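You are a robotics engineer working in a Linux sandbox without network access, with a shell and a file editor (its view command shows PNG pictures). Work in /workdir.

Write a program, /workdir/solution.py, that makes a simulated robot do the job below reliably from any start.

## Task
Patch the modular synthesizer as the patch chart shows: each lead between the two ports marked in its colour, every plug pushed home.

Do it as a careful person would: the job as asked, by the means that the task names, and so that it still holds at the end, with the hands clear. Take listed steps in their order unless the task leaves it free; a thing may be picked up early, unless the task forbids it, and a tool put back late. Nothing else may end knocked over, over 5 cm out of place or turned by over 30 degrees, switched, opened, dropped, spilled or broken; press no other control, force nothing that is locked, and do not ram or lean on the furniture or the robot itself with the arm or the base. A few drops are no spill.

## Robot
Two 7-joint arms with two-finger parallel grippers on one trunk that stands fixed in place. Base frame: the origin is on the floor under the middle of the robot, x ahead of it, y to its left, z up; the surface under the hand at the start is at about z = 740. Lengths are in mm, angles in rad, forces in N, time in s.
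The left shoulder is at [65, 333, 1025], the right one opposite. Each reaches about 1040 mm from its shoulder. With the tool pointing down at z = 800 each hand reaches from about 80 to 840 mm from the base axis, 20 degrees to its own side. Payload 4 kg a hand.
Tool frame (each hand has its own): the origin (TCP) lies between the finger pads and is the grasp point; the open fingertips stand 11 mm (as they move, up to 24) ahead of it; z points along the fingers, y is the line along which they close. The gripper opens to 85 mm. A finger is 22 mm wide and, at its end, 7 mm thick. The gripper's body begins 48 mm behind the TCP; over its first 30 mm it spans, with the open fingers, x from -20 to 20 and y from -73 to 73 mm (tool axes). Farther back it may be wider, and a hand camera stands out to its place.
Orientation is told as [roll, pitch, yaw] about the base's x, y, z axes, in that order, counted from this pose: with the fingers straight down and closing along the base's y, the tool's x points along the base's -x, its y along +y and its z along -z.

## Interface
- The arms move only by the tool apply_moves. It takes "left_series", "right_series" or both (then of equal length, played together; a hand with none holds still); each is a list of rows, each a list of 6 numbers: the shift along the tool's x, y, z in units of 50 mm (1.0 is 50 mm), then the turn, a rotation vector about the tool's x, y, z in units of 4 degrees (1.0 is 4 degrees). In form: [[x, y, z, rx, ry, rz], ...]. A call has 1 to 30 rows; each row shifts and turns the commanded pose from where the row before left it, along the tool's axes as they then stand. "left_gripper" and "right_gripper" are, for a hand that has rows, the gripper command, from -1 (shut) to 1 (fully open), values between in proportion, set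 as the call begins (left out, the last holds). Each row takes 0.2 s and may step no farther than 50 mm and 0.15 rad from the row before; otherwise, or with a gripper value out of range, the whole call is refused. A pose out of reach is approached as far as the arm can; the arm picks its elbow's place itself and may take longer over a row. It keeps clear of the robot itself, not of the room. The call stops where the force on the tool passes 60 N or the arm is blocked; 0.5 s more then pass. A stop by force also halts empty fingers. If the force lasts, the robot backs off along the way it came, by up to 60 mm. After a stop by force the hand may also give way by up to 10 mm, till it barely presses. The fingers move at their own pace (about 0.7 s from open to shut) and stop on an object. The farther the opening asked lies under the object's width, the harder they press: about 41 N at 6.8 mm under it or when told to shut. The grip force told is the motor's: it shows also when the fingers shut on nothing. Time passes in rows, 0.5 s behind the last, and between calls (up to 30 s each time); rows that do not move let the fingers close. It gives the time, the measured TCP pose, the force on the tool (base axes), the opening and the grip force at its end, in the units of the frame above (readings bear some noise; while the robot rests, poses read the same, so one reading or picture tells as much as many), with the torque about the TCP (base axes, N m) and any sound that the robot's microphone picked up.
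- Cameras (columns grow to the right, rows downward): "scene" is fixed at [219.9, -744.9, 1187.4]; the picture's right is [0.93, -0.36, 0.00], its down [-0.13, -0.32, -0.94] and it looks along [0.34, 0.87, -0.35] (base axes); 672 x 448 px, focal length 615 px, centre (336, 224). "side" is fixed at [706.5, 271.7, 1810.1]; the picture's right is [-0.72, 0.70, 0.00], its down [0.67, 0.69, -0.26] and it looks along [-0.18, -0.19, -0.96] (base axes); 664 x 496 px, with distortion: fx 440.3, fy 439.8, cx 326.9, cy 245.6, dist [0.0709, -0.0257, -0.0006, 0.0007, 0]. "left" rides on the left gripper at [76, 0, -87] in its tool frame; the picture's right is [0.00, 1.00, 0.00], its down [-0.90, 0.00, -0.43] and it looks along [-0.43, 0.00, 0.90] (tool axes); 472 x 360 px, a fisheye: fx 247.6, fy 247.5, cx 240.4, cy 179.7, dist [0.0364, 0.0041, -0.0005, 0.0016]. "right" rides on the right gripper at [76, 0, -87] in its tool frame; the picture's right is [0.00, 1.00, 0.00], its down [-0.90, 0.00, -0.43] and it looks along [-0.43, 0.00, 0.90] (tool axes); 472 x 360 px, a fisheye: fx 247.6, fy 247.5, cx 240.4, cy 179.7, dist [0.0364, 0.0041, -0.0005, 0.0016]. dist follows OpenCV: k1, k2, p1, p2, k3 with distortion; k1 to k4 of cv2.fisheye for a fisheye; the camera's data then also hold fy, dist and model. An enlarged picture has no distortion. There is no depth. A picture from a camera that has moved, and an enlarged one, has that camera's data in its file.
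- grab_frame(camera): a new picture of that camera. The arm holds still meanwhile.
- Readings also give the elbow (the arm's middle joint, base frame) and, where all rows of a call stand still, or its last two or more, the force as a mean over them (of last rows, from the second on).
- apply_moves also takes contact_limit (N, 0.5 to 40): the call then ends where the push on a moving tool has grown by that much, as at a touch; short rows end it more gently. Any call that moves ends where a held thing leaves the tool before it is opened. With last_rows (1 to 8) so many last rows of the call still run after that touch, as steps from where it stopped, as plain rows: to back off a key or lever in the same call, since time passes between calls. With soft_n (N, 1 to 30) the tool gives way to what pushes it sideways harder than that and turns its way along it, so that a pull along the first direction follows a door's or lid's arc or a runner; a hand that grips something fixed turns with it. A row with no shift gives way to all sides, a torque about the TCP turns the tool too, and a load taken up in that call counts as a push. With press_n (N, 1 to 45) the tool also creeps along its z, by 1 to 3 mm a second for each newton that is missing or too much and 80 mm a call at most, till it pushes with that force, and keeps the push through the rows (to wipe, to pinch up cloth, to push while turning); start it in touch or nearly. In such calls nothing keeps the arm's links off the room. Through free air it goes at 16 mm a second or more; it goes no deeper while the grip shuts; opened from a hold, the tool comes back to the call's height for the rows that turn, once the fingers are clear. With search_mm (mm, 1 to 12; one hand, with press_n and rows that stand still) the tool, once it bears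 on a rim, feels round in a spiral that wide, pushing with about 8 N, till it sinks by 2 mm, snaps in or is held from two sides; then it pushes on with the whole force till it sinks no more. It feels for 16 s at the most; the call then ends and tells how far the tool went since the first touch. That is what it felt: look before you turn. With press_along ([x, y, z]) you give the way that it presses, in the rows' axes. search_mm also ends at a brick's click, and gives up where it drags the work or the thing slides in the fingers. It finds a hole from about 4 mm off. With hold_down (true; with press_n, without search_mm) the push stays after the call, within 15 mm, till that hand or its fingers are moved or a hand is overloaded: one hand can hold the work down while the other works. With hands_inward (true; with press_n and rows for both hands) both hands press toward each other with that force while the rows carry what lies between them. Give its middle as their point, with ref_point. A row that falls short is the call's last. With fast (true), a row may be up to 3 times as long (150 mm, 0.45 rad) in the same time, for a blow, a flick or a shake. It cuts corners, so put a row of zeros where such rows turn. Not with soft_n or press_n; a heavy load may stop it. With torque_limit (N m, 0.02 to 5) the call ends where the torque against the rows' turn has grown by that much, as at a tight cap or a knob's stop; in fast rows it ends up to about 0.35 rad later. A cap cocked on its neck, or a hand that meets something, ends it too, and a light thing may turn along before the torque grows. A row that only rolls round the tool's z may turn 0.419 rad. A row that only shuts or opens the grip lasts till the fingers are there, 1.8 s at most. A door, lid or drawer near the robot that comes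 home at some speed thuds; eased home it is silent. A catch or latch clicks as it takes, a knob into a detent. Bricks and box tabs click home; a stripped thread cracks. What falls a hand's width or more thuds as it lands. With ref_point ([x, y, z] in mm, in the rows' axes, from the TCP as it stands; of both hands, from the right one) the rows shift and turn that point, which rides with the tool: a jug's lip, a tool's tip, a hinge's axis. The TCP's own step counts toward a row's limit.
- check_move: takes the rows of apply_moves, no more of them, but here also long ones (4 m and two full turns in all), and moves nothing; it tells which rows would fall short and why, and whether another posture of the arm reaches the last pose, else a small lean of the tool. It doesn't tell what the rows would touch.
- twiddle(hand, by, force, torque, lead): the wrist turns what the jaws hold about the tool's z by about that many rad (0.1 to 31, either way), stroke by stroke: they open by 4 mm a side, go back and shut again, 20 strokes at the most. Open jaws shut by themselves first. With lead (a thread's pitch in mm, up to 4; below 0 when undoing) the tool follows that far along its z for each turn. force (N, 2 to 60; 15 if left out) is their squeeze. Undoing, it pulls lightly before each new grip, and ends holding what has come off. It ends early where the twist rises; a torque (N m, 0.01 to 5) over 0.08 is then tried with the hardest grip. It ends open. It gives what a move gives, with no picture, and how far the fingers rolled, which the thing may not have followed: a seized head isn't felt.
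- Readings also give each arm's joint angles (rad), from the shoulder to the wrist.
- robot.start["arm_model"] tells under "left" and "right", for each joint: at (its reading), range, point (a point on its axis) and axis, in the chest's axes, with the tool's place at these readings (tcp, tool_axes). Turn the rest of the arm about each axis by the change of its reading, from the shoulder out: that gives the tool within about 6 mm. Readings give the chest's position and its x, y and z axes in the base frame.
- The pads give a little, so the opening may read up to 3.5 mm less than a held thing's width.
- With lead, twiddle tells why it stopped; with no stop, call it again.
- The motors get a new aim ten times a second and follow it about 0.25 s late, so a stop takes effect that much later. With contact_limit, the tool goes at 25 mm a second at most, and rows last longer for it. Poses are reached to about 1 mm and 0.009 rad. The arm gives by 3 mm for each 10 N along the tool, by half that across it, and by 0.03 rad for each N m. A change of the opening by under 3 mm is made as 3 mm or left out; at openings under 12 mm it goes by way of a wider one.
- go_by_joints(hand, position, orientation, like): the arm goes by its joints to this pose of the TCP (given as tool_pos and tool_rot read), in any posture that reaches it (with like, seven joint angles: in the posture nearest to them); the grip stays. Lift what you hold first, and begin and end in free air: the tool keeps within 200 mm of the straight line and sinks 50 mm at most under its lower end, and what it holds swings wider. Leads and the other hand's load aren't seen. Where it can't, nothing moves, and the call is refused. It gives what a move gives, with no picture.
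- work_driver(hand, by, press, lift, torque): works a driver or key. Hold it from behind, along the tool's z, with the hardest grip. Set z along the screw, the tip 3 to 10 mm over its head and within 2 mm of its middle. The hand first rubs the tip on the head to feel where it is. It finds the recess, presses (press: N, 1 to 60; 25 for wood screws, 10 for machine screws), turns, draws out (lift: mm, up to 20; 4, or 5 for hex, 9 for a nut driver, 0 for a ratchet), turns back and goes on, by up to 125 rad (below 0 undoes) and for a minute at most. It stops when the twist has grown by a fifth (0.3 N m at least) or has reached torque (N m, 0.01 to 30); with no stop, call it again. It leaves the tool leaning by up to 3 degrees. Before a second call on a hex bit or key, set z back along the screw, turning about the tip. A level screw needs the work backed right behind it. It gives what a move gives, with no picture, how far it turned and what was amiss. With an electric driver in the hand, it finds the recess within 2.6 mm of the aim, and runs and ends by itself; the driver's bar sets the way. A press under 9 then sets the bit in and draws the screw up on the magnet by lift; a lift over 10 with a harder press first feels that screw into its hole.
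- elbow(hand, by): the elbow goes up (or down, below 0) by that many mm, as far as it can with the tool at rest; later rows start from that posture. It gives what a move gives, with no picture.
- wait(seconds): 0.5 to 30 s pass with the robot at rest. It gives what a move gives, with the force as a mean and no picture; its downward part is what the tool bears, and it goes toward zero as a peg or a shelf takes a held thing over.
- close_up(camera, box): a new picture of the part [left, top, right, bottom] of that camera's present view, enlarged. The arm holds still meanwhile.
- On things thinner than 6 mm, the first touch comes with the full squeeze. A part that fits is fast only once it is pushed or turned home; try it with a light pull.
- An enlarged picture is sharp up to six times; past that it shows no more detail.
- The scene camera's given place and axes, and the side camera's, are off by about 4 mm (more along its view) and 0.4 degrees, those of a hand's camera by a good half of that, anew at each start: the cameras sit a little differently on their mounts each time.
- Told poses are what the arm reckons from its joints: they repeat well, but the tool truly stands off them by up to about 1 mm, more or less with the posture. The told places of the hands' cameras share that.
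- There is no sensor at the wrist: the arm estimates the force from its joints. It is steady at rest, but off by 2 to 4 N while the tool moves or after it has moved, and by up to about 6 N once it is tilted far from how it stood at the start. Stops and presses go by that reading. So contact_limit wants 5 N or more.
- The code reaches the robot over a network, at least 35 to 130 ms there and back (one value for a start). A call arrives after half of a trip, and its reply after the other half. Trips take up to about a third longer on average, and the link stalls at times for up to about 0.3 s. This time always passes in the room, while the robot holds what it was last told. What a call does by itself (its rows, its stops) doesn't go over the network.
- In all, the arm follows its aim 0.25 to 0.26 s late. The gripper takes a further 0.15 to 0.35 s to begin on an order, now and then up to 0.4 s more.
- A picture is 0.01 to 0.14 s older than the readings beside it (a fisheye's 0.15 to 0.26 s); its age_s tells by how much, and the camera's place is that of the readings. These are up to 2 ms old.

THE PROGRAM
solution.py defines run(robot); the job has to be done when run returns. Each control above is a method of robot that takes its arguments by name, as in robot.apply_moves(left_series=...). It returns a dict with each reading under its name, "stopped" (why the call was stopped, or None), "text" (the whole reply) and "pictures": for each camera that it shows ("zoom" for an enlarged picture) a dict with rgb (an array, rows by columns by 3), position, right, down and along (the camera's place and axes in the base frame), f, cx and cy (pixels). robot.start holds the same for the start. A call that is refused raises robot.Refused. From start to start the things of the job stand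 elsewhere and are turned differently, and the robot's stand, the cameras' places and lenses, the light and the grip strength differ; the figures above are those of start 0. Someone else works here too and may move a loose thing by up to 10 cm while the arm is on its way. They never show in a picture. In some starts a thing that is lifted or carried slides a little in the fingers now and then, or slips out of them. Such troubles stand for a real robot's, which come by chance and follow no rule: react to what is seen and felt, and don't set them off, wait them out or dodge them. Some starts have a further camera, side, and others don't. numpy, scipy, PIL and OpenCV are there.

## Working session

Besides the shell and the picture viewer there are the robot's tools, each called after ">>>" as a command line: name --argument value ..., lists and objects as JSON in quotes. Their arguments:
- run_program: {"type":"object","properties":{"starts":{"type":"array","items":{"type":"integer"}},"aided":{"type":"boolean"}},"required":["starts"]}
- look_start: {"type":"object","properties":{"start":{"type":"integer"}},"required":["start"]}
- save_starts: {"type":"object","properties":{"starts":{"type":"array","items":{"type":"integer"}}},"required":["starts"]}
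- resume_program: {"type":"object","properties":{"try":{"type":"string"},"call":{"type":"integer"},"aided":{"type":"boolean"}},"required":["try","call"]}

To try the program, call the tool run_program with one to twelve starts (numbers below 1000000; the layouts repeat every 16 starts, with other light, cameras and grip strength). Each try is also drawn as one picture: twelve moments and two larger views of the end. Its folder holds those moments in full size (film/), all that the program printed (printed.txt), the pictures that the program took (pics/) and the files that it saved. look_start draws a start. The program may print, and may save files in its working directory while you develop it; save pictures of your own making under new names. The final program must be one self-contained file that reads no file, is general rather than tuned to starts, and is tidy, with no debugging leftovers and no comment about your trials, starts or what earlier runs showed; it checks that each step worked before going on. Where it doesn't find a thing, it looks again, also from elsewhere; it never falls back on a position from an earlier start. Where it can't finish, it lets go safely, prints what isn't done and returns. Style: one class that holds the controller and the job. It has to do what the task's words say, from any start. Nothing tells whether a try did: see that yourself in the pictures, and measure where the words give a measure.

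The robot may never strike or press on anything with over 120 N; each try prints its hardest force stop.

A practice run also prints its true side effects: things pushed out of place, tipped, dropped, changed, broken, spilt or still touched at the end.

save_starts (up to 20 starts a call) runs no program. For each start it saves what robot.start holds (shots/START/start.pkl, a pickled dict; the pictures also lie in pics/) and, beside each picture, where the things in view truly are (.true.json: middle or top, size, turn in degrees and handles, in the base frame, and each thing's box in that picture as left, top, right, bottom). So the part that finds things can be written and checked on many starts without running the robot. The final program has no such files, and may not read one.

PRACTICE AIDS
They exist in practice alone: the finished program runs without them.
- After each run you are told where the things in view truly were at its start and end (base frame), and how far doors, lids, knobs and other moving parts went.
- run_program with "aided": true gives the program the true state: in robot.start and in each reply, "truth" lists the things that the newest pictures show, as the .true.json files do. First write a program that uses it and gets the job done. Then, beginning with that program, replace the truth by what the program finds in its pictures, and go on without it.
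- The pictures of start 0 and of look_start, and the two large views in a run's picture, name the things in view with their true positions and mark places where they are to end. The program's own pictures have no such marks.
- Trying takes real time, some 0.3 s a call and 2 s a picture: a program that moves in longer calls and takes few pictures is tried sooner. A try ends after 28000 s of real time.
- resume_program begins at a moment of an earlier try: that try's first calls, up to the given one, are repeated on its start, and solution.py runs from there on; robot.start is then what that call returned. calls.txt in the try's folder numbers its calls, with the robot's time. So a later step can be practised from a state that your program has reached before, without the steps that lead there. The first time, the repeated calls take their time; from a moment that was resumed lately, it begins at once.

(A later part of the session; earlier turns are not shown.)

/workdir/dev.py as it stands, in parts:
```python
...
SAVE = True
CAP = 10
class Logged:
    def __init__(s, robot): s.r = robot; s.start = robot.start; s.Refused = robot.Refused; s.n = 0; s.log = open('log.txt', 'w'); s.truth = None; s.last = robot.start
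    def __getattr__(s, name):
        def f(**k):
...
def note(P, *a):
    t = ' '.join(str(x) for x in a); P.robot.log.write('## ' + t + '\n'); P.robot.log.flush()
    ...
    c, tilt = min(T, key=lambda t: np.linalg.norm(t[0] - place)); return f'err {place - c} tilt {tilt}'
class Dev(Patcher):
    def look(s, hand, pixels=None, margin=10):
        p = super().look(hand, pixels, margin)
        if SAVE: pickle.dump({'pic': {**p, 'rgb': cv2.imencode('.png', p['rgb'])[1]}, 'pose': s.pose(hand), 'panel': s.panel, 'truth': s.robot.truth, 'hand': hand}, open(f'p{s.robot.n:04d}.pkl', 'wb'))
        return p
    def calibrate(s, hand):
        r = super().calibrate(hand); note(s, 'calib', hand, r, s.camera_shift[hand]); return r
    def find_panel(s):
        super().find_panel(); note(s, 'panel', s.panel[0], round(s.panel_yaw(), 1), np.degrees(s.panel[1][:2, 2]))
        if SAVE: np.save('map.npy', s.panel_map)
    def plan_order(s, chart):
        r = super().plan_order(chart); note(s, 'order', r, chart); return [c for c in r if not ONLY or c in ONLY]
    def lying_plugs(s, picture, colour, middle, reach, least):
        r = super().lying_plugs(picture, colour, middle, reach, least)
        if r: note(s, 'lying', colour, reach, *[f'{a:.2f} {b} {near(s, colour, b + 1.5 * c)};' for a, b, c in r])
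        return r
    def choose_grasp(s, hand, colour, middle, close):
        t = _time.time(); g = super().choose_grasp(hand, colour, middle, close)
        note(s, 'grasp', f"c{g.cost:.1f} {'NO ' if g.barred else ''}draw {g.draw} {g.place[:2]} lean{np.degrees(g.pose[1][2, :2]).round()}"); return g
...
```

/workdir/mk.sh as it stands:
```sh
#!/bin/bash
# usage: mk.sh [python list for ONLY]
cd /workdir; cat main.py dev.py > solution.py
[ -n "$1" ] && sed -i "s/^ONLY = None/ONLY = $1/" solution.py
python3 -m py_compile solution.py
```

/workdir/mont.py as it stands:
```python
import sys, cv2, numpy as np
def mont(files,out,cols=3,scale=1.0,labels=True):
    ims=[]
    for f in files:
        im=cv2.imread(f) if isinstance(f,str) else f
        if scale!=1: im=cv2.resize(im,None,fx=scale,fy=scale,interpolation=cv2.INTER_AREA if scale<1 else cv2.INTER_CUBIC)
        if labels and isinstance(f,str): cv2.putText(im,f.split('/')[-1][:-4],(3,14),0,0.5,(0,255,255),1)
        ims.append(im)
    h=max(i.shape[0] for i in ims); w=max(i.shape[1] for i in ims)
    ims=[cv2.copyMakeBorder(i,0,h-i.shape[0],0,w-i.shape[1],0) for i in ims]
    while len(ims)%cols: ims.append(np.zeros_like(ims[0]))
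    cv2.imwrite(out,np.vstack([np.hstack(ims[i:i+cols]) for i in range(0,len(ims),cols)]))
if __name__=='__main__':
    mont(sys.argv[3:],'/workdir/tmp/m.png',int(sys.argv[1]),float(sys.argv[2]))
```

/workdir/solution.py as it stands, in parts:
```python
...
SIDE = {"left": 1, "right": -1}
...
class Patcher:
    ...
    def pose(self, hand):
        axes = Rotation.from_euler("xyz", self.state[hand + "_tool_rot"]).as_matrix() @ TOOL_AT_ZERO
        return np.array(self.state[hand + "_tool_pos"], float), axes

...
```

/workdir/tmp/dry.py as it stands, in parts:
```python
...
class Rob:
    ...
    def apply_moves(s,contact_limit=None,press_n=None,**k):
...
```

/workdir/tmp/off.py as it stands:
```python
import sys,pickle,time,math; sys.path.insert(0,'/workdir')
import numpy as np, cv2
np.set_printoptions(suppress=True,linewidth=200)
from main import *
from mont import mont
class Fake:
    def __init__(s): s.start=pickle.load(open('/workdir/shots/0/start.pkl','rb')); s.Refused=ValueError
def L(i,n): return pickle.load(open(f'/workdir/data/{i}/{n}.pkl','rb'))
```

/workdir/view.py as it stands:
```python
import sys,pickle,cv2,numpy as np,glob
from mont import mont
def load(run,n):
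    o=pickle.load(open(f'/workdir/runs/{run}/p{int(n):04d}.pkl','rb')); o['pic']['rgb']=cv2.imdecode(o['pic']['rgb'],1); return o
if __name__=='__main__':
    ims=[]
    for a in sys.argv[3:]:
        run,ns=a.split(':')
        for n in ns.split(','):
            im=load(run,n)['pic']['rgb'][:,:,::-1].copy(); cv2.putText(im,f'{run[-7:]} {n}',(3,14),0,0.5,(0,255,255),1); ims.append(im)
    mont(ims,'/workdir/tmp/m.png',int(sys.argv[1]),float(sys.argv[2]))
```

```bash
cd /workdir/runs; for f in $(grep -l "slipped out\|slid in" 0*/log.txt); do echo "== $f"; grep -B4 "slipped out\|slid in" $f | grep -v '^--' | sed 's/ q\[[^]]*\] el\[[^]]*\]//g; s/ q\[.*//' | grep -v ' wait' | cut -c1-130 | tail -8; done 2>/dev/null | head -60
```

```text
== 026_start65/log.txt
192 t363 go_by |l n0 [ 419.8  290.3 1099.6] w2.3 F[-1.  1.  0.] 
## STEP blue {'left': 'across', 'right': None}
193 t371 go_by |l n0 [ 420.7  142.5 1102.7] w0.0 F[-1.  3.  0.] heard: thud, thud / stopped (left hand): the held thing left the t
## TROUBLE the lead slipped out of the left hand
== 026_start68/log.txt
404 t863 go_by |l n0 [ 459.9  234.4 1015.4] w39.6 F[ 2.  1. -0.] MARGIN j4 0.04 
405 t867 go_by |l n0 [ 449.9  317.7 1070. ] w39.6 F[ 1.  1. -2.] 
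406 t870 go_by |l n0 [400.  145.4 934.7] w39.6 F[ 2.  3. -0.] 
407 t871 apply |l n3 [354.1 102.9 870.2] w39.6 F[ 5.  3. -1.] 
## TROUBLE the lead slipped out of the right hand
== 026_start70/log.txt
120 t240 go_by |r n0 [ 419.6 -150.4 1070. ] w1.1 F[ 2. -1.  1.] 
## STEP yellow {'left': None, 'right': 'across'}
121 t250 go_by |r n0 [ 400.1  -70.3 1070. ] w0.0 F[-0. -1.  1.] stopped (right hand): the held thing left the tool; the commanded 
## TROUBLE the lead slipped out of the right hand
== 026_start76/log.txt
131 t250 apply |l n1 [400.  -37.4 864.8] w8.8 F[-4.  2. -0.] 
## STEP yellow {'left': 'upright', 'right': 'across'}
132 t252 apply |l n9 [ 398.8   58.2 1004.8] w8.8 F[-4.  2. -0.] |r n9 [ 400.   -90.  1015.1] w1.0 F[2. 0. 1.] 
133 t254 apply |l n5 [ 400.8   58.3 1075.5] w8.8 F[-4.  2.  0.] |r n5 [400.  -28.  986.3] w0.7 F[-0. -4.  0.] 
## TROUBLE the lead slipped out of the right hand
== 031_start141/log.txt
## STEP green {'left': 'upright', 'right': 'across'}
437 t824 apply |l n8 [ 399.6   58.4 1005.2] w8.8 F[ 0. -5. -1.] |r n8 [ 399.6 -124.5 1015.6] w8.8 F[-0.  2. -1.] 
438 t825 apply |l n9 [ 399.7   58.2 1026.5] w8.8 F[ 0. -4. -1.] |r n9 [399.5 -94.6 974.5] w0.0 F[0. 1. 0.] stopped in row 3 (right
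## TROUBLE the lead slipped out of the right hand
```

```bash
cd /workdir && python3 - <<'EOF'
s=open('dev.py').read()
s=s.replace("CAP = 10\n","CAP = 10\nDROP = 0\n")
s=s.replace("class Dev(Patcher):\n","""class Dev(Patcher):
    dice = None
    def call(s, control, **k):
        if s.dice is None: s.dice = np.random.default_rng(int(abs(np.sum(s.state['left_tool_pos']) * 1000 + np.sum(s.state['right_tool_pos']) * 77)))
        for h in SIDE:
            if DROP and s.hold[h] and (k.get('hand') == h or h + '_series' in k) and not {'press_n', 'contact_limit'} & set(k) and s.pose(h)[0][2] > 835 and s.dice.random() < DROP:
                note(s, 'DROP', h, s.hold, [f.name for f in traceback.extract_stack()[-8:-1] if f.name not in ('noted', 'attempt', 'next_step')])
                for g in (-0.6, -1): s.robot.apply_moves(**{h + '_series': [[0.0] * 6] * 4, h + '_gripper': g})
                break
        return super().call(control, **k)
""")
open('dev.py','w').write(s)
EOF
./mk.sh; sed -i 's/^DROP = 0/DROP = 0.022/; s/^CAP = 10/CAP = 30/' solution.py; grep -n "^DROP\|^CAP" solution.py
```

```text
1376:CAP = 30
1377:DROP = 0.022
```

>>> run_program --starts '[3008,3013,3015,3017]' --aided true

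```text
start 3008: the program ran to its end; ended at 2837 s after 1288 calls; force stops 0; side effects: none; picture: runs/034_start3008/film.png
truly, at the start (base frame, mm): red lead middle [454.0, 420.0, 742.0]; red plug middle [481.0, 329.0, 744.0], turned 65.0 degrees; red plug middle [516.0, 348.0, 744.0], turned 172.0 degrees; yellow lead middle [516.0, -204.0, 742.0]; yellow plug middle [447.0, -138.0, 744.0], turned -171.0 degrees; yellow plug middle [480.0, -116.0, 744.0], turned 61.0 degrees; blue lead middle [588.0, 416.0, 742.0]; blue plug middle [570.0, 322.0, 744.0], turned 38.0 degrees; blue plug middle [610.0, 323.0, 744.0], turned 145.0 degrees; green lead middle [624.0, -214.0, 742.0]; green plug middle [604.0, -120.0, 744.0], turned 155.0 degrees; green plug middle [644.0, -120.0, 744.0], turned 27.0 degrees; orange lead middle [664.0, 402.0, 742.0]; orange plug middle [644.0, 309.0, 744.0], turned 43.0 degrees; orange plug middle [684.0, 309.0, 744.0], turned 136.0 degrees; purple lead middle [750.0, -247.0, 742.0]
truly, at the end (base frame, mm): red lead middle [659.0, 184.0, 874.0]; red plug middle [627.0, 212.0, 801.0], turned -161.0 degrees; red plug middle [620.0, 164.0, 801.0], turned 161.0 degrees; yellow lead middle [640.0, 168.0, 869.0]; yellow plug middle [612.0, 117.0, 801.0], turned -19.0 degrees; yellow plug middle [594.0, 217.0, 801.0], turned 0.0 degrees; blue lead middle [630.0, 121.0, 873.0]; blue plug middle [587.0, 169.0, 801.0], turned -149.0 degrees; blue plug middle [605.0, 69.0, 801.0], turned 160.0 degrees; green lead middle [605.0, 71.0, 877.0]; green plug middle [566.0, 27.0, 801.0], turned -29.0 degrees; green plug middle [580.0, 122.0, 801.0], turned 4.0 degrees; orange lead middle [604.0, 67.0, 868.0];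 orange plug middle [540.0, 79.0, 801.0], turned -158.0 degrees; orange plug middle [598.0, 22.0, 801.0], turned -173.0 degrees; purple lead middle [606.0, 27.0, 833.0]
Trouble: the lead slipped out of the left hand.
Trouble: the lead slipped out of the right hand.
Trouble: the black plug did not go home.
Trouble: the black plug did not go home.
Trouble: the lead slipped out of the right hand.
Trouble: no black plug was seen dangling.
Trouble: no black plug was seen dangling.
Trouble: no black plug was seen dangling.
Trouble: no black plug was seen dangling.
Trouble: no black plug was seen dangling.
Trouble: no black plug was seen dangling.
Trouble: no black plug was seen dangling.
Trouble: no black plug was seen dangling.
Trouble: the black lead is no longer where it was.
Trouble: no black plug was seen dangling.
Trouble: no black plug was seen dangling.
Trouble: no black plug was seen dangling.
Trouble: the black lead is no longer where it was.
Trouble: the black plug does not hang still.
Trouble: the black plug does not hang still.
Trouble: the black lead is no longer where it was.
Trouble: the black lead was not found on the table.
Trouble: the black lead was not found on the table.
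Trouble: the black lead is no longer where it was.
Trouble: the black lead was not found on the table.
Trouble: the black lead was not found on the table.
Trouble: the black lead was not found on the table.
Trouble: the black lead is no longer where it was.
Trouble: the black lead is no longer where it was.
Trouble: the black lead is no longer where it was.
Trouble: the black lead was not found on the table.
Traceback (most recent call last):
  File "solution.py", line 1466, in run
    try: P.work()
         ~~~~~~^^
  File "solution.py", line 1356, in work
    self.patch(colour, self.chart[colour])
    ~~~~~~~~~~^^^^^^^^^^^^^^^^^^^^^^^^^^^^
  File "solution.py", line 1336, in patch
    self.failures = 0 if self.attempt(self.next_step, colour, pair) else self.failures + 1
                         ~~~~~~~~~~~~^^^^^^^^^^^^^^^^^^^^^^^^^^^^^^
  File "solution.py", line 1462, in attempt
    if s.troubles > CAP: raise SystemError('too many troubles')
                         ^^^^^^^^^^^^^^^^^^^^^^^^^^^^^^^^^^^^^^
SystemError: too many troubles
seated 12 sim 2835.3 real 3783

start 3013: the program ran to its end; ended at 1515 s after 794 calls; force stops 0; side effects: none; picture: runs/034_start3013/film.png
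truly, at the start (base frame, mm): red lead middle [503.0, 412.0, 742.0]; red plug middle [487.0, 318.0, 744.0], turned 39.0 degrees; red plug middle [527.0, 320.0, 744.0], turned 147.0 degrees; yellow lead middle [419.0, -100.0, 742.0]; yellow plug middle [423.0, -5.0, 744.0], turned 141.0 degrees; yellow plug middle [461.0, -14.0, 744.0], turned 12.0 degrees; blue lead middle [442.0, 294.0, 742.0]; blue plug middle [457.0, 200.0, 744.0], turned 57.0 degrees; blue plug middle [494.0, 214.0, 744.0], turned 164.0 degrees; green lead middle [598.0, -230.0, 742.0]; green plug middle [605.0, -135.0, 744.0], turned 139.0 degrees; green plug middle [644.0, -146.0, 744.0], turned 10.0 degrees; orange lead middle [660.0, 406.0, 742.0]; orange plug middle [639.0, 313.0, 744.0], turned 36.0 degrees; orange plug middle [679.0, 312.0, 744.0], turned 143.0 degrees; purple lead middle [696.0, -264.0, 742.0]
truly, at the end (base frame, mm): red lead middle [669.0, 198.0, 881.0]; red plug middle [642.0, 166.0, 801.0], turned -143.0 degrees; red plug middle [639.0, 214.0, 801.0], turned 135.0 degrees; yellow lead middle [657.0, 173.0, 876.0]; yellow plug middle [646.0, 118.0, 801.0], turned -24.0 degrees; yellow plug middle [606.0, 211.0, 801.0], turned 17.0 degrees; blue lead middle [661.0, 129.0, 876.0]; blue plug middle [610.0, 163.0, 801.0], turned -134.0 degrees; blue plug middle [649.0, 70.0, 801.0], turned 173.0 degrees; green lead middle [636.0, 65.0, 886.0]; green plug middle [620.0, 20.0, 801.0], turned -103.0 degrees; green plug middle [613.0, 115.0, 800.0], turned 116.0 degrees; orange lead middle [644.0, 69.0, 873.0]; orange plug middle [584.0, 65.0, 801.0], turned -147.0 degrees; orange plug middle [653.0, 22.0, 801.0], turned -161.0 degrees; purple lead middle [661.0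, 35.0, 841.0]
Trouble: no green plug was seen dangling.
Trouble: no green plug was seen dangling.
Trouble: no green plug was seen dangling.
Trouble: the green lead is no longer where it was.
Trouble: the green lead is no longer where it was.
Trouble: the green lead is no longer where it was.
Trouble: the green lead is no longer where it was.
Trouble: the green lead is no longer where it was.
Trouble: the black lead is no longer where it was.
Trouble: the plug slid in the right hand.
All leads are patched.
seated 14 sim 1514.5 real 2358

start 3015: the program ran to its end; ended at 1551 s after 803 calls; force stops 0; side effects: none; picture: runs/034_start3015/film.png
truly, at the start (base frame, mm): red lead middle [398.0, 342.0, 742.0]; red plug middle [402.0, 247.0, 744.0], turned 51.0 degrees; red plug middle [441.0, 257.0, 744.0], turned 158.0 degrees; yellow lead middle [551.0, -252.0, 742.0]; yellow plug middle [516.0, -163.0, 744.0], turned 164.0 degrees; yellow plug middle [556.0, -157.0, 744.0], turned 35.0 degrees; blue lead middle [543.0, 416.0, 742.0]; blue plug middle [552.0, 321.0, 744.0], turned 54.0 degrees; blue plug middle [590.0, 333.0, 744.0], turned 162.0 degrees; green lead middle [613.0, -217.0, 742.0]; green plug middle [604.0, -122.0, 744.0], turned 148.0 degrees; green plug middle [644.0, -127.0, 744.0], turned 20.0 degrees; orange lead middle [661.0, 413.0, 742.0]; orange plug middle [651.0, 318.0, 744.0], turned 42.0 degrees; orange plug middle [691.0, 322.0, 744.0], turned 150.0 degrees; purple lead middle [693.0, -224.0, 742.0]
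truly, at the end (base frame, mm): red lead middle [648.0, 194.0, 883.0]; red plug middle [618.0, 167.0, 801.0], turned -155.0 degrees; red plug middle [624.0, 215.0, 801.0], turned 124.0 degrees; yellow lead middle [630.0, 170.0, 880.0]; yellow plug middle [591.0, 219.0, 801.0], turned -37.0 degrees; yellow plug middle [612.0, 119.0, 801.0], turned 44.0 degrees; blue lead middle [625.0, 126.0, 880.0]; blue plug middle [585.0, 171.0, 801.0], turned -153.0 degrees; blue plug middle [606.0, 72.0, 801.0], turned 164.0 degrees; green lead middle [607.0, 71.0, 874.0]; green plug middle [568.0, 28.0, 801.0], turned -30.0 degrees; green plug middle [579.0, 124.0, 800.0], turned 3.0 degrees; orange lead middle [609.0, 54.0, 848.0]; orange plug middle [541.0, 80.0, 801.0], turned -157.0 degrees; orange plug middle [600.0, 24.0, 801.0], turned 150.0 degrees; purple lead middle [610.0, 31.0, 840.0]
Trouble: the lead slipped out of the right hand.
Trouble: the lead slipped out of the left hand.
Trouble: the dangling purple plug was missed.
Trouble: the dangling purple plug was missed.
Trouble: the lead slipped out of the left hand.
Trouble: the lead slipped out of the right hand.
Trouble: the lead slipped out of the right hand.
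Trouble: the black plug does not hang still.
All leads are patched.
seated 14 sim 1551.1 real 2373

start 3017: the program ran to its end; ended at 2940 s after 1155 calls; force stops 0; side effects: ms red a on the floor; ms red b on the floor; ms yellow a on the floor; ms yellow b on the floor; picture: runs/034_start3017/film.png
truly, at the start (base frame, mm): red lead middle [543.0, 526.0, 742.0]; red plug middle [540.0, 430.0, 744.0], turned 46.0 degrees; red plug middle [579.0, 437.0, 744.0], turned 154.0 degrees; yellow lead middle [605.0, -54.0, 745.0]; yellow plug middle [543.0, 18.0, 744.0], turned 34.0 degrees; yellow plug middle [578.0, 37.0, 744.0], turned 32.0 degrees; blue lead middle [491.0, 377.0, 742.0]; blue plug middle [515.0, 284.0, 744.0], turned 62.0 degrees; blue plug middle [550.0, 301.0, 744.0], turned 170.0 degrees; green lead middle [635.0, -158.0, 742.0]; green plug middle [654.0, -64.0, 744.0], turned 121.0 degrees; green plug middle [691.0, -80.0, 744.0], turned -2.0 degrees; orange lead middle [698.0, 501.0, 742.0]; orange plug middle [688.0, 406.0, 744.0], turned 27.0 degrees; orange plug middle [728.0, 410.0, 744.0], turned 162.0 degrees; purple lead middle [797.0, -117.0, 742.0]
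truly, at the end (base frame, mm): red lead middle [252.0, -5.0, 64.0]; red plug middle [166.0, 9.0, 24.0], turned -111.0 degrees; red plug middle [339.0, 57.0, 5.0], turned -28.0 degrees; yellow lead middle [231.0, -121.0, 72.0]; yellow plug middle [223.0, -75.0, 5.0], turned 2.0 degrees; yellow plug middle [174.0, -101.0, 53.0], turned -16.0 degrees; blue lead middle [724.0, 214.0, 883.0]; blue plug middle [720.0, 161.0, 801.0], turned -151.0 degrees; blue plug middle [685.0, 256.0, 800.0], turned 133.0 degrees; green lead middle [707.0, 164.0, 886.0]; green plug middle [686.0, 208.0, 801.0], turned -20.0 degrees; green plug middle [688.0, 112.0, 801.0], turned 130.0 degrees; orange lead middle [715.0, 159.0, 873.0]; orange plug middle [654.0, 159.0, 801.0], turned -155.0 degrees; orange plug middle [721.0, 113.0, 801.0], turned -162.0 degrees; purple lead middle [729.0, 120.0, 832.0]
Trouble: the lead slipped out of the left hand.
Trouble: the lead slipped out of the left hand.
Trouble: the lead slipped out of the right hand.
Trouble: the dangling red plug was missed.
Trouble: the dangling red plug was missed.
Trouble: the right arm found no way.
Trouble: the dangling red plug was missed.
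Trouble: the dangling red plug was missed.
Trouble: the dangling red plug was missed.
Trouble: the lead slipped out of the right hand.
Trouble: the red lead was not found on the table.
Trouble: the red lead was not found on the table.
Trouble: the red lead was not found on the table.
Trouble: the red lead was not found on the table.
Trouble: the red lead was not found on the table.
Trouble: the lead slipped out of the left hand.
Trouble: the dangling yellow plug was missed.
Trouble: the dangling yellow plug was missed.
Trouble: the yellow lead is no longer where it was.
Trouble: the yellow lead was not found on the table.
Trouble: the yellow lead was not found on the table.
Trouble: the yellow lead was not found on the table.
Trouble: the yellow lead was not found on the table.
Trouble: the yellow lead was not found on the table.
Trouble: the lead slipped out of the right hand.
Trouble: the red lead was not found on the table.
Trouble: the red lead was not found on the table.
Trouble: the red lead was not found on the table.
Trouble: the red lead was not found on the table.
Trouble: the red lead was not found on the table.
Trouble: the red lead was not found on the table.
Traceback (most recent call last):
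  File "solution.py", line 1466, in run
    try: P.work()
         ~~~~~~^^
  File "solution.py", line 1356, in work
    self.patch(colour, self.chart[colour])
    ~~~~~~~~~~^^^^^^^^^^^^^^^^^^^^^^^^^^^^
  File "solution.py", line 1337, in patch
    if not any(self.attempt(self.let_go, colour, pair) for _ in range(2)):
           ~~~^^^^^^^^^^^^^^^^^^^^^^^^^^^^^^^^^^^^^^^^^^^^^^^^^^^^^^^^^^^
  File "solution.py", line 1337, in <genexpr>
    if not any(self.attempt(self.let_go, colour, pair) for _ in range(2)):
               ~~~~~~~~~~~~^^^^^^^^^^^^^^^^^^^^^^^^^^^
  File "solution.py", line 1462, in attempt
    if s.troubles > CAP: raise SystemError('too many troubles')
                         ^^^^^^^^^^^^^^^^^^^^^^^^^^^^^^^^^^^^^^
SystemError: too many troubles
seated 10 sim 2939.8 real 5014
```

```bash
cd /workdir/runs; cat > ../lg.sh <<'EOF'
#!/bin/bash
# lg.sh run from to [all]: notes (and calls) between two call numbers
awk -v a=$2 -v b=$3 -v all=$4 '/^[0-9]/{n=$1} n>=a && n<=b { if (/^##/) print n, $0; else if (all && !/ wait/) print }' /workdir/runs/$1/log.txt | sed 's/ q\[[^]]*\] el\[[^]]*\]//g; s/ no truth;//g; s/; the commanded pose is now the measured one//; s/{.camera.: //; s/, .box.*//; s/ MARGIN j. [-0-9.]*//g; s/None/-/g; s/.left.: //; s/.right.: //; s/## //' | cut -c1-${W:-150}
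EOF
chmod +x ../lg.sh; cd ..; for r in 034_start3013 034_start3017; do echo == $r; ./lg.sh $r 0 9999 | grep -E 'DROP|TROUBLE' | awk '!/not found/' | cut -c1-140; done
```

```text
== 034_start3013
439 TROUBLE no green plug was seen dangling
451 TROUBLE no green plug was seen dangling
463 TROUBLE no green plug was seen dangling
479 TROUBLE the green lead is no longer where it was
485 TROUBLE the green lead is no longer where it was
506 TROUBLE the green lead is no longer where it was
527 TROUBLE the green lead is no longer where it was
536 TROUBLE the green lead is no longer where it was
632 TROUBLE the black lead is no longer where it was
660 DROP right {'across', 'upright'} ['let_dangle', 'move_together', 'play']
699 DROP right {-, 'upright'} ['plug_in', 'line_up', 'line_up', 'glide', 'swing']
702 TROUBLE the plug slid in the right hand
== 034_start3017
78 DROP left {'upright', 'upright'} ['plug_in', 'line_up', 'line_up', 'glide', 'swing']
81 TROUBLE the lead slipped out of the left hand
111 DROP left {'upright', 'upright'} ['plug_in', 'seat', 'seat', 'move', 'move_together', 'play']
114 TROUBLE the lead slipped out of the left hand
135 DROP right {'upright', 'upright'} ['plug_in', 'line_up', 'line_up', 'glide', 'swing']
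138 TROUBLE the lead slipped out of the right hand
153 TROUBLE the dangling red plug was missed
165 TROUBLE the dangling red plug was missed
194 TROUBLE the right arm found no way
225 TROUBLE the dangling red plug was missed
237 TROUBLE the dangling red plug was missed
249 TROUBLE the dangling red plug was missed
277 TROUBLE the lead slipped out of the right hand
437 DROP left {'upright', 'upright'} ['plug_in', 'line_up', 'line_up', 'glide', 'swing']
440 TROUBLE the lead slipped out of the left hand
455 TROUBLE the dangling yellow plug was missed
467 TROUBLE the dangling yellow plug was missed
487 TROUBLE the yellow lead is no longer where it was
800 DROP left {'upright', 'upright'} ['plug_in', 'line_up', 'line_up', 'move_together', 'play']
863 DROP right {'upright', 'across'} ['let_dangle', 'move_together', 'play']
866 TROUBLE the lead slipped out of the right hand
```

```bash
cd /workdir; W=110 ./lg.sh 034_start3013 415 545 | head -50; python3 view.py 5 0.62 034_start3013:$(grep -E 'close_up|grab' runs/034_start3013/log.txt | awk '$1>=415 && $1<=545{print $1}' | sed -n '1,4p;6p;14p;15,23p' | paste -sd,)
```

```text
418 lying green 100 0.63 [ 568.3 -135.6  743.7] err [ 1.3  0.9 -0.3] tilt 90;
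418 grasp c2.0 draw - [ 568.3 -135.6] lean[0. 0.]
420 lying green 20 0.67 [ 568.4 -131.9  743.7] err [ 1.5  4.6 -0.3] tilt 90;
420 grasp c8.2 draw - [ 568.4 -131.9] lean[ 0. -0.]
425 touch 1.9
429 STEP green {-, 'across'}
439 TROUBLE no green plug was seen dangling
439 STEP green {-, 'across'}
451 TROUBLE no green plug was seen dangling
451 STEP green {-, 'across'}
463 TROUBLE no green plug was seen dangling
463 STEP green {-, 'across'}
475 touch 4.0
477 STEP green {-, -}
479 TROUBLE the green lead is no longer where it was
479 STEP green {-, -}
482 wall 503.1660322843282 412.0 card [823.2  14.1 880.6]
482 lying green 290 0.74 [471.  277.1 743.7] err [ 2.7 -5.4 -1.3] tilt 88;
483 lying green 60 0.87 [470.1 287.4 743.7] err [-9.2 -0.1 -1.3] tilt 87;
485 TROUBLE the green lead is no longer where it was
485 STEP green {-, -}
488 wall 501.1660322843282 410.0 card [823.2  14.1 880.6]
500 lying green 290 0.72 [730.6 379.7 743.7] err [-1.7 -2.7 -2.3] tilt 83; 0.53 [576.6 488.9 743.7] err [ 0.2 
501 lying green 60 0.82 [730.9 379.5 743.7] err [-6.4 -5.8 -1.3] tilt 86;
502 lying green 60 0.82 [582.4 482.7 743.7] err [ 2.  -8.1 -2.3] tilt 81;
504 lying green 100 0.49 [730.6 409.8 743.7] err [-9.3 18.8 -3.3] tilt 76;
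504 grasp c7.8 draw - [730.6 409.8] lean[16.  8.]
506 TROUBLE the green lead is no longer where it was
506 STEP green {-, -}
510 wall 502.1660322843282 411.0 card [823.2  14.1 880.6]
510 lying green 290 0.64 [718.6 425.4 743.7] err [ 2.8 -2.4 -1.3] tilt 90; 0.52 [522.  486.9 743.7] err [ 1.5 
524 lying green 290 0.62 [725.  412.3 743.7] err [-4.6 -8.3 -1.3] tilt 87;
525 lying green 60 0.81 [729.2 417.9 743.7] err [-4.3 -7.5 -3.3] tilt 87;
527 TROUBLE the green lead is no longer where it was
527 STEP green {-, -}
530 wall 501.1660322843282 410.0 card [823.2  14.1 880.6]
530 lying green 290 0.53 [785.4 476.9 743.7] err [-4.1 -5.7 -1.3] tilt 90; 0.50 [563.8 492.4 743.7] err [-5.6 
532 lying green 60 0.86 [569.6 490.4 743.7] err [ 0.2  2.  -1.3] tilt 87;
534 lying green 100 0.73 [558.4 458.4 743.7] err [-1.1 -9.5 -2.3] tilt 85;
534 grasp c32.9 draw - [558.4 458.4] lean[-23. -18.]
536 TROUBLE the green lead is no longer where it was
536 STEP green {-, -}
540 wall 501.1660322843282 410.0 card [823.2  14.1 880.6]
540 lying green 290 0.54 [607.7 474.3 743.7] err [ 7.2  7.4 -2.3] tilt 81;
```

View /workdir/tmp/m.png

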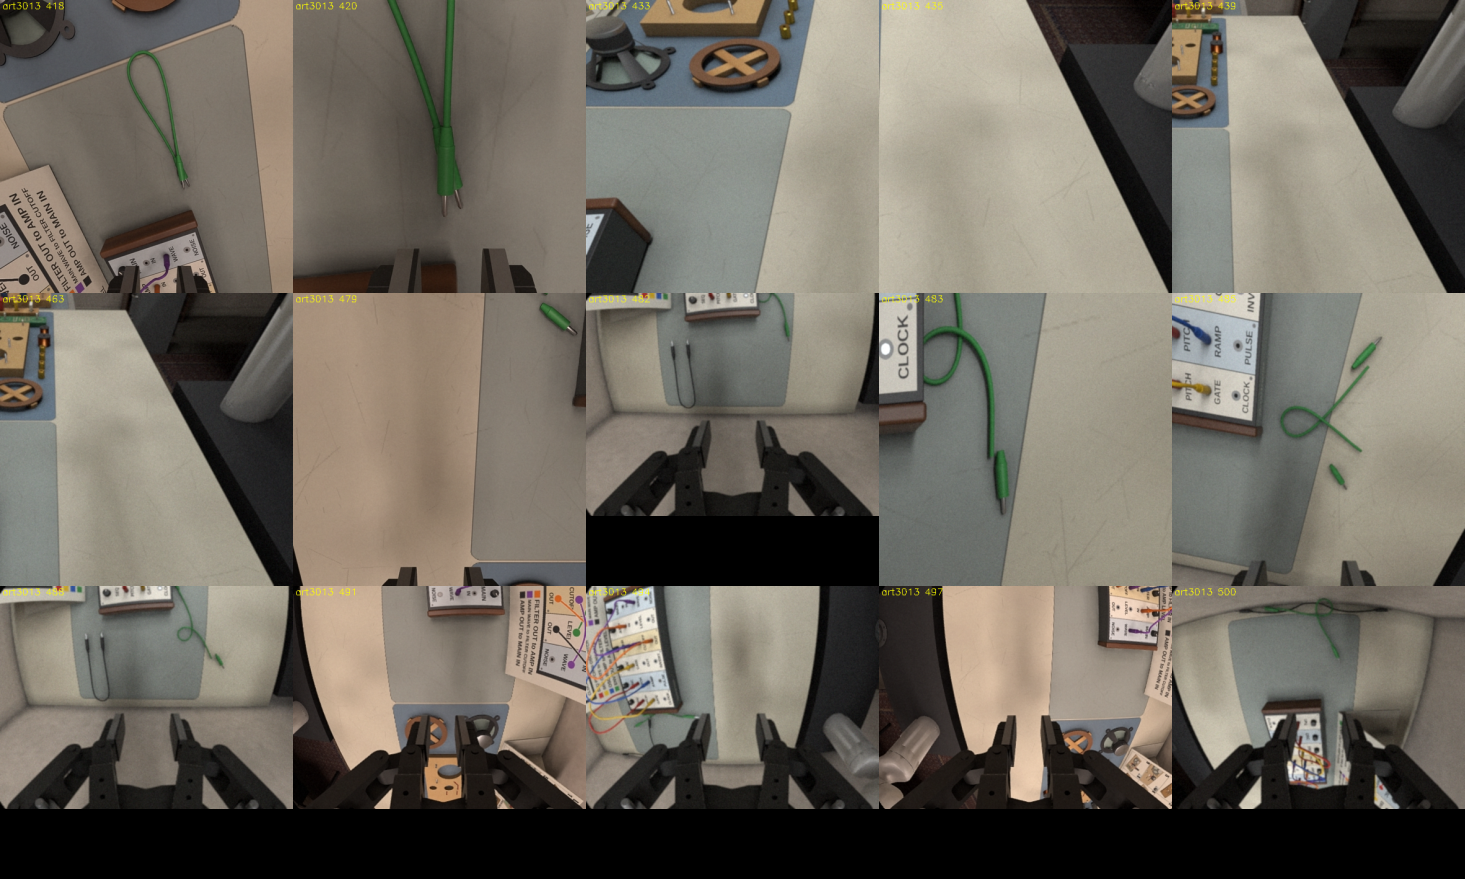

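```bash
cd /workdir; python3 - <<'EOF'
import pickle,glob,numpy as np
for run,cols,lo,hi in (('034_start3013',['green'],0,430),('034_start3017',['red'],60,330),('034_start3017',['yellow'],430,560)):
    last=None; print(run,cols)
    for f in sorted(glob.glob(f'runs/{run}/p0*.pkl')):
        n=int(f[-8:-4])
        if not lo<=n<=hi: continue
        o=pickle.load(open(f,'rb')); T=[(np.round(t['centre']).astype(int).tolist(),t.get('tilt')) for t in o['truth'] or [] if t['name'] in [c+' plug' for c in cols]]
        if T and (last is None or len(T)!=len(last) or max(np.abs(np.subtract(a[0],b[0])).max() for a,b in zip(T,last))>6): print(' ',n,T); last=T
EOF
W=120 ./lg.sh 034_start3017 138 280 | grep -v 'register\|azimuth' | head -48
```

```text
034_start3013 ['green']
  3 [([605, -135, 744], 90), ([644, -146, 744], 90)]
  283 [([570, -136, 754], 94), ([567, -135, 744], 90)]
034_start3017 ['red']
  65 [([396, -1, 865], 6), ([400, -45, 1056], 1)]
  108 [([646, 315, 875], 2), ([673, 160, 875], 2)]
  111 [([715, 304, 840], 2), ([673, 160, 875], 2)]
  125 [([393, -5, 860], 8), ([400, -46, 1056], 1)]
  146 [([400, 44, 1056], 2), ([378, 9, 876], 34)]
  181 [([597, 246, 745], 90), ([501, 217, 746], 81)]
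  199 [([359, -22, 884], 33), ([400, -88, 1145], 82)]
  218 [([400, 46, 1055], 1), ([372, 18, 866], 27)]
  265 [([293, 96, 745], 92), ([247, 82, 470], 29)]
  268 [([293, 96, 745], 92), ([246, 89, 470], 28)]
  280 [([163, 0, 24], 5), ([236, 132, 20], 48)]
034_start3017 ['yellow']
  430 [([394, -5, 865], 4), ([400, 45, 1057], 2)]
  448 [([400, -46, 1057], 2), ([382, -10, 877], 29)]
  484 [([384, -137, 753], 61), ([408, -31, 751], 66)]
  487 [([317, -143, 752], 65), ([359, -66, 747], 77)]
  491 [([229, -70, 6], 94), ([188, -99, 44], 56)]
  497 [([225, -73, 5], 90), ([186, -92, 53], 1)]
138 TROUBLE the lead slipped out of the right hand
138 STEP red {'upright', -}
148 dangling [377.7   8.5 877.9] lean [31.6 -2.5] 0.92 err [ 0.5 -0.6  0.6] tilt 34
153 TROUBLE the dangling red plug was missed
153 STEP red {'upright', -}
160 dangling [379.6  12.4 875.5] lean [31.5 -3.1] 0.92 err [-0.6  0.3  0.3] tilt 34
165 TROUBLE the dangling red plug was missed
165 STEP red {'upright', -}
176 touch 12.8
178 STEP red {-, -}
181 lying red 100 0.83 [501.5 216.  744.8] err [ 1.3  0.2 -1.2] tilt 81;
181 grasp c1.0 draw - [501.5 216. ] lean[0. 0.]
183 lying red 20 0.90 [500.5 214.8 744.8] err [ 0.3 -1.  -1.2] tilt 81;
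183 grasp c10.1 draw - [500.5 214.8] lean[0. 0.]
188 touch 0.1
194 TROUBLE the right arm found no way
194 STEP red {-, 'across'}
201 dangling [361.1 -21.8 885.3] lean [-26.3 -17.4] 0.87 err [ 1.5 -0.3  0. ] tilt 33
205 STEP red {'upright', 'across'}
216 STEP red {'upright', -}
220 dangling [370.9  18.4 866.7] lean [26.9 -0.8] 0.9 err [-0.4  0.4 -0.6] tilt 27
225 TROUBLE the dangling red plug was missed
225 STEP red {'upright', -}
232 dangling [371.9  19.1 867.3] lean [26.7 -0.7] 0.89 err [-0.4 -0.9  1. ] tilt 27
237 TROUBLE the dangling red plug was missed
237 STEP red {'upright', -}
244 dangling [371.6  20.5 866.2] lean [26.6 -1. ] 0.9 err [-0.7  0.5 -0.2] tilt 27
249 TROUBLE the dangling red plug was missed
249 STEP red {'upright', -}
260 touch 13.8
262 STEP red {-, -}
265 lying red 100 0.91 [292.1  96.4 744.8] err [ 0.6  0.3 -0.2] tilt 92;
265 grasp c1.0 draw - [292.1  96.4] lean[0. 0.]
268 lying red 20 0.91 [291.8  95.8 744.8] err [ 0.3 -0.3 -0.2] tilt 92;
268 grasp c7.3 draw - [291.8  95.8] lean[0. 0.]
273 touch 0.0
277 TROUBLE the lead slipped out of the right hand
277 STEP red {-, -}
280 wall 598.752164015828 415.0 card [920.4 139.3 880.1]
```

```bash
cd /workdir; ./lg.sh 034_start3017 148 153 all; ./lg.sh 034_start3017 186 205 all; ./lg.sh 034_start3015 0 9999 | grep -E 'DROP|TROUBLE|dangling' | grep -B2 'missed\|hang still' | cut -c1-120;  python3 view.py 4 0.75 034_start3017:146,148,150,160,199,201,203,222
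```

```text
148 close_up 'right'
148 dangling [377.7   8.5 877.9] lean [31.6 -2.5] 0.92 err [ 0.5 -0.6  0.6] tilt 34
149 t272 apply |r n11 [ 355.4  -35.8 1033.6] w40.0 F[ 1.  5. -2.] 
150 close_up 'right'
151 t276 apply |r n17 [366.2  -0.8 989.8] w40.0 F[-1.  4. -1.] 
152 t278 apply |r n1 [366.2  -0.8 989.9] w2.6 F[-1.  4. -1.] 
153 t279 apply |r n1 [366.2  -0.8 989.8] w40.3 F[-2.  4. -1.] 
153 TROUBLE the dangling red plug was missed
153 STEP red {'upright', -}
186 t348 apply |r n17 [499.8 214.6 764.4] w18.2 F[-1. -0.  0.] stopped in row 10 (right hand): the force on the tool changed by as much as was asked; 
187 t350 apply |r n11 [499.8 214.5 764.4] w18.2 F[-1.  0.  0.] stopped in row 5 (right hand): the force on the tool changed by as much as was asked; t
188 t351 apply |r n2 [500.  214.8 766.6] w18.2 F[-1.  0. -1.] 
188 touch 0.1
189 t352 apply |r n1 [500.  214.8 766.5] w9.0 F[-1.  0. -1.] 
190 t354 apply |r n8 [501.  214.9 826.3] w9.0 F[-2.  0. -1.] 
191 t358 apply |r n16 [ 499.1  216.6 1165.1] w9.0 F[-1.  3. -2.] 
192 REFUSED go_by_joints it found no way there; nothing moved {'hand': 'right', 'position': [420.0, 215.9813844513491, 1165.0], 'orientation': [0.0, 0
193 REFUSED go_by_joints it found no way there; nothing moved {'hand': 'right', 'position': [420.0, 215.9813844513491, 1165.0], 'orientation': [0.0, 0
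194 t360 apply |r n6 [ 470.4  216.2 1163.8] w9.0 F[-1.  3. -1.] 
194 TROUBLE the right arm found no way
194 STEP red {-, 'across'}
195 REFUSED go_by_joints it found no way there; nothing moved {'hand': 'right', 'position': [400.0, -85.0, 1165.0], 'orientation': [0.0, 0.0, -1.57079
196 t366 go_by |r n0 [ 400.2  -85.1 1165.3] w9.0 F[-1.  0. -1.] 
197 t368 go_by |l n0 [400.5 144.9 934.5] w20.8 F[1. 3. 6.] 
198 t370 apply |l n4 [354.2 102.9 870. ] w39.7 F[-1.  0.  5.] 
199 close_up 'left'
200 t371 apply |l n4 [445.5 102.2 870.6] w39.7 F[-2.  1.  5.] 
201 close_up 'left'
201 dangling [361.1 -21.8 885.3] lean [-26.3 -17.4] 0.87 err [ 1.5 -0.3  0. ] tilt 33
202 t373 apply |l n7 [376.2  33.5 905.3] w39.7 F[-1.  3.  6.] 
203 close_up 'left'
204 t375 apply |l n6 [367.7  -3.8 896.1] w39.7 F[-1.  2.  6.] 
205 t377 apply |l n1 [367.4  -3.9 896.1] w9.0 F[-1.  2.  6.] 
205 STEP red {'upright', 'across'}
322 TROUBLE the lead slipped out of the left hand
332 dangling [393.8  -9.8 871.7] lean [ 28.2 -10.8] 0.86 no truth
337 TROUBLE the dangling purple plug was missed
344 dangling [389.1 -11.6 869. ] lean [ 24.8 -13.6] 0.84 no truth
349 TROUBLE the dangling purple plug was missed
--
706 TROUBLE the lead slipped out of the right hand
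727 dangling [427.3  -4.1 866.4] lean [-32.    7.9] 0.6 no truth
729 TROUBLE the black plug does not hang still
```

View /workdir/tmp/m.png

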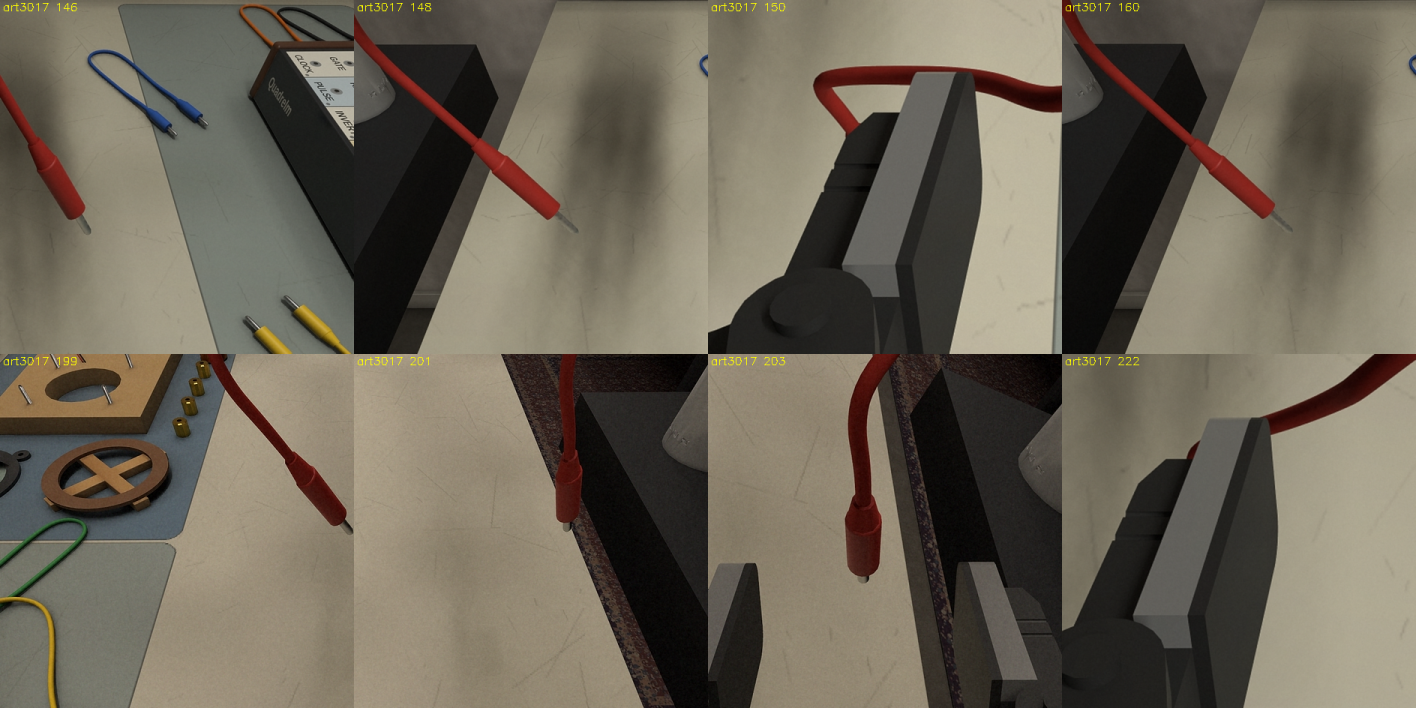

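```bash
cd /workdir; grep -A1 '^42[5-7] ' runs/034_start3013/log.txt | grep -o ' w[0-9.]* ' | tr '\n' ' '; W=125 ./lg.sh 034_start3008 520 800 | grep -v 'register\|azimuth\|wall\|STEP' | head -40; python3 view.py 5 0.62 034_start3008:$(grep -E 'close_up|grab' runs/034_start3008/log.txt | awk '$1>=590 && $1<=800{print $1}' | sed -n '1,15p' | paste -sd,)
```

```text
 w18.7   w8.6   w8.6   w8.6  531 ahead green 0.5 true 0.3 dz -1.7 tilt 1
535 press 30 search True off [-1.4  1.3 -1. ]
540 standing (2, 1) green 0.61 2.5 0.84
549 ahead green 0.25 true -0.5 dz -2.0 tilt 2
553 press 30 search True off [-0.4 -0.7  0.5]
557 standing (4, 1) green 0.58 0.0 0.95
564 lying black 100 0.70 [771.5 362.6 745.1] 0.70 [732.7 355.1 745.1]
564 grasp c0.7 draw - [732.7 355.1] lean[ 0. -0.]
566 lying black 20 0.74 [732.5 355.6 745.1]
566 grasp c6.7 draw - [732.5 355.6] lean[0. 0.]
571 touch -0.5
581 dangling [392.5   3.6 870.6] lean [ 6.  -2.1] 0.92 no truth
594 dangling [421.7   2.3 854.9] lean [-3.1 -2. ] 0.9 no truth
609 ahead black 1.5
609 DROP left {'upright', 'upright'} ['plug_in', 'seat', 'seat', 'move', 'move_together', 'play']
614 press 30 search False off [0.7 2.6 6.1]
615 press 22 rock False off [2.6 2.5 3.6]
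616 press 30 rock False off [10.   0.6 -4.2]
616 TROUBLE the black plug did not go home
627 ahead black 1.75
629 press 30 search False off [-0.6  7.   2.9]
630 press 22 rock False off [ 6.6  5.7 -6. ]
631 press 30 rock False off [ 7.2  5.3 -6.2]
631 TROUBLE the black plug did not go home
647 dangling [395.5  -8.9 842.8] lean [ -2.8 -18.5] 0.84 no truth
651 DROP right {'upright', 'upright'} ['plug_in', 'line_up', 'line_up', 'move_together', 'play']
654 TROUBLE the lead slipped out of the right hand
668 TROUBLE no black plug was seen dangling
679 TROUBLE no black plug was seen dangling
690 touch 12.3
694 lying black 100 0.83 [430.2 147.6 745.1] 0.66 [376.  105.1 745.1]
694 grasp c0.4 draw - [430.2 147.6] lean[0. 0.]
697 lying black 20 0.65 [429.7 146.5 745.1]
697 grasp c6.7 draw - [429.7 146.5] lean[0. 0.]
702 touch -0.4
716 TROUBLE no black plug was seen dangling
727 TROUBLE no black plug was seen dangling
738 TROUBLE no black plug was seen dangling
749 touch 1.5
753 lying black 100 0.83 [386.  133.2 745.1]
```

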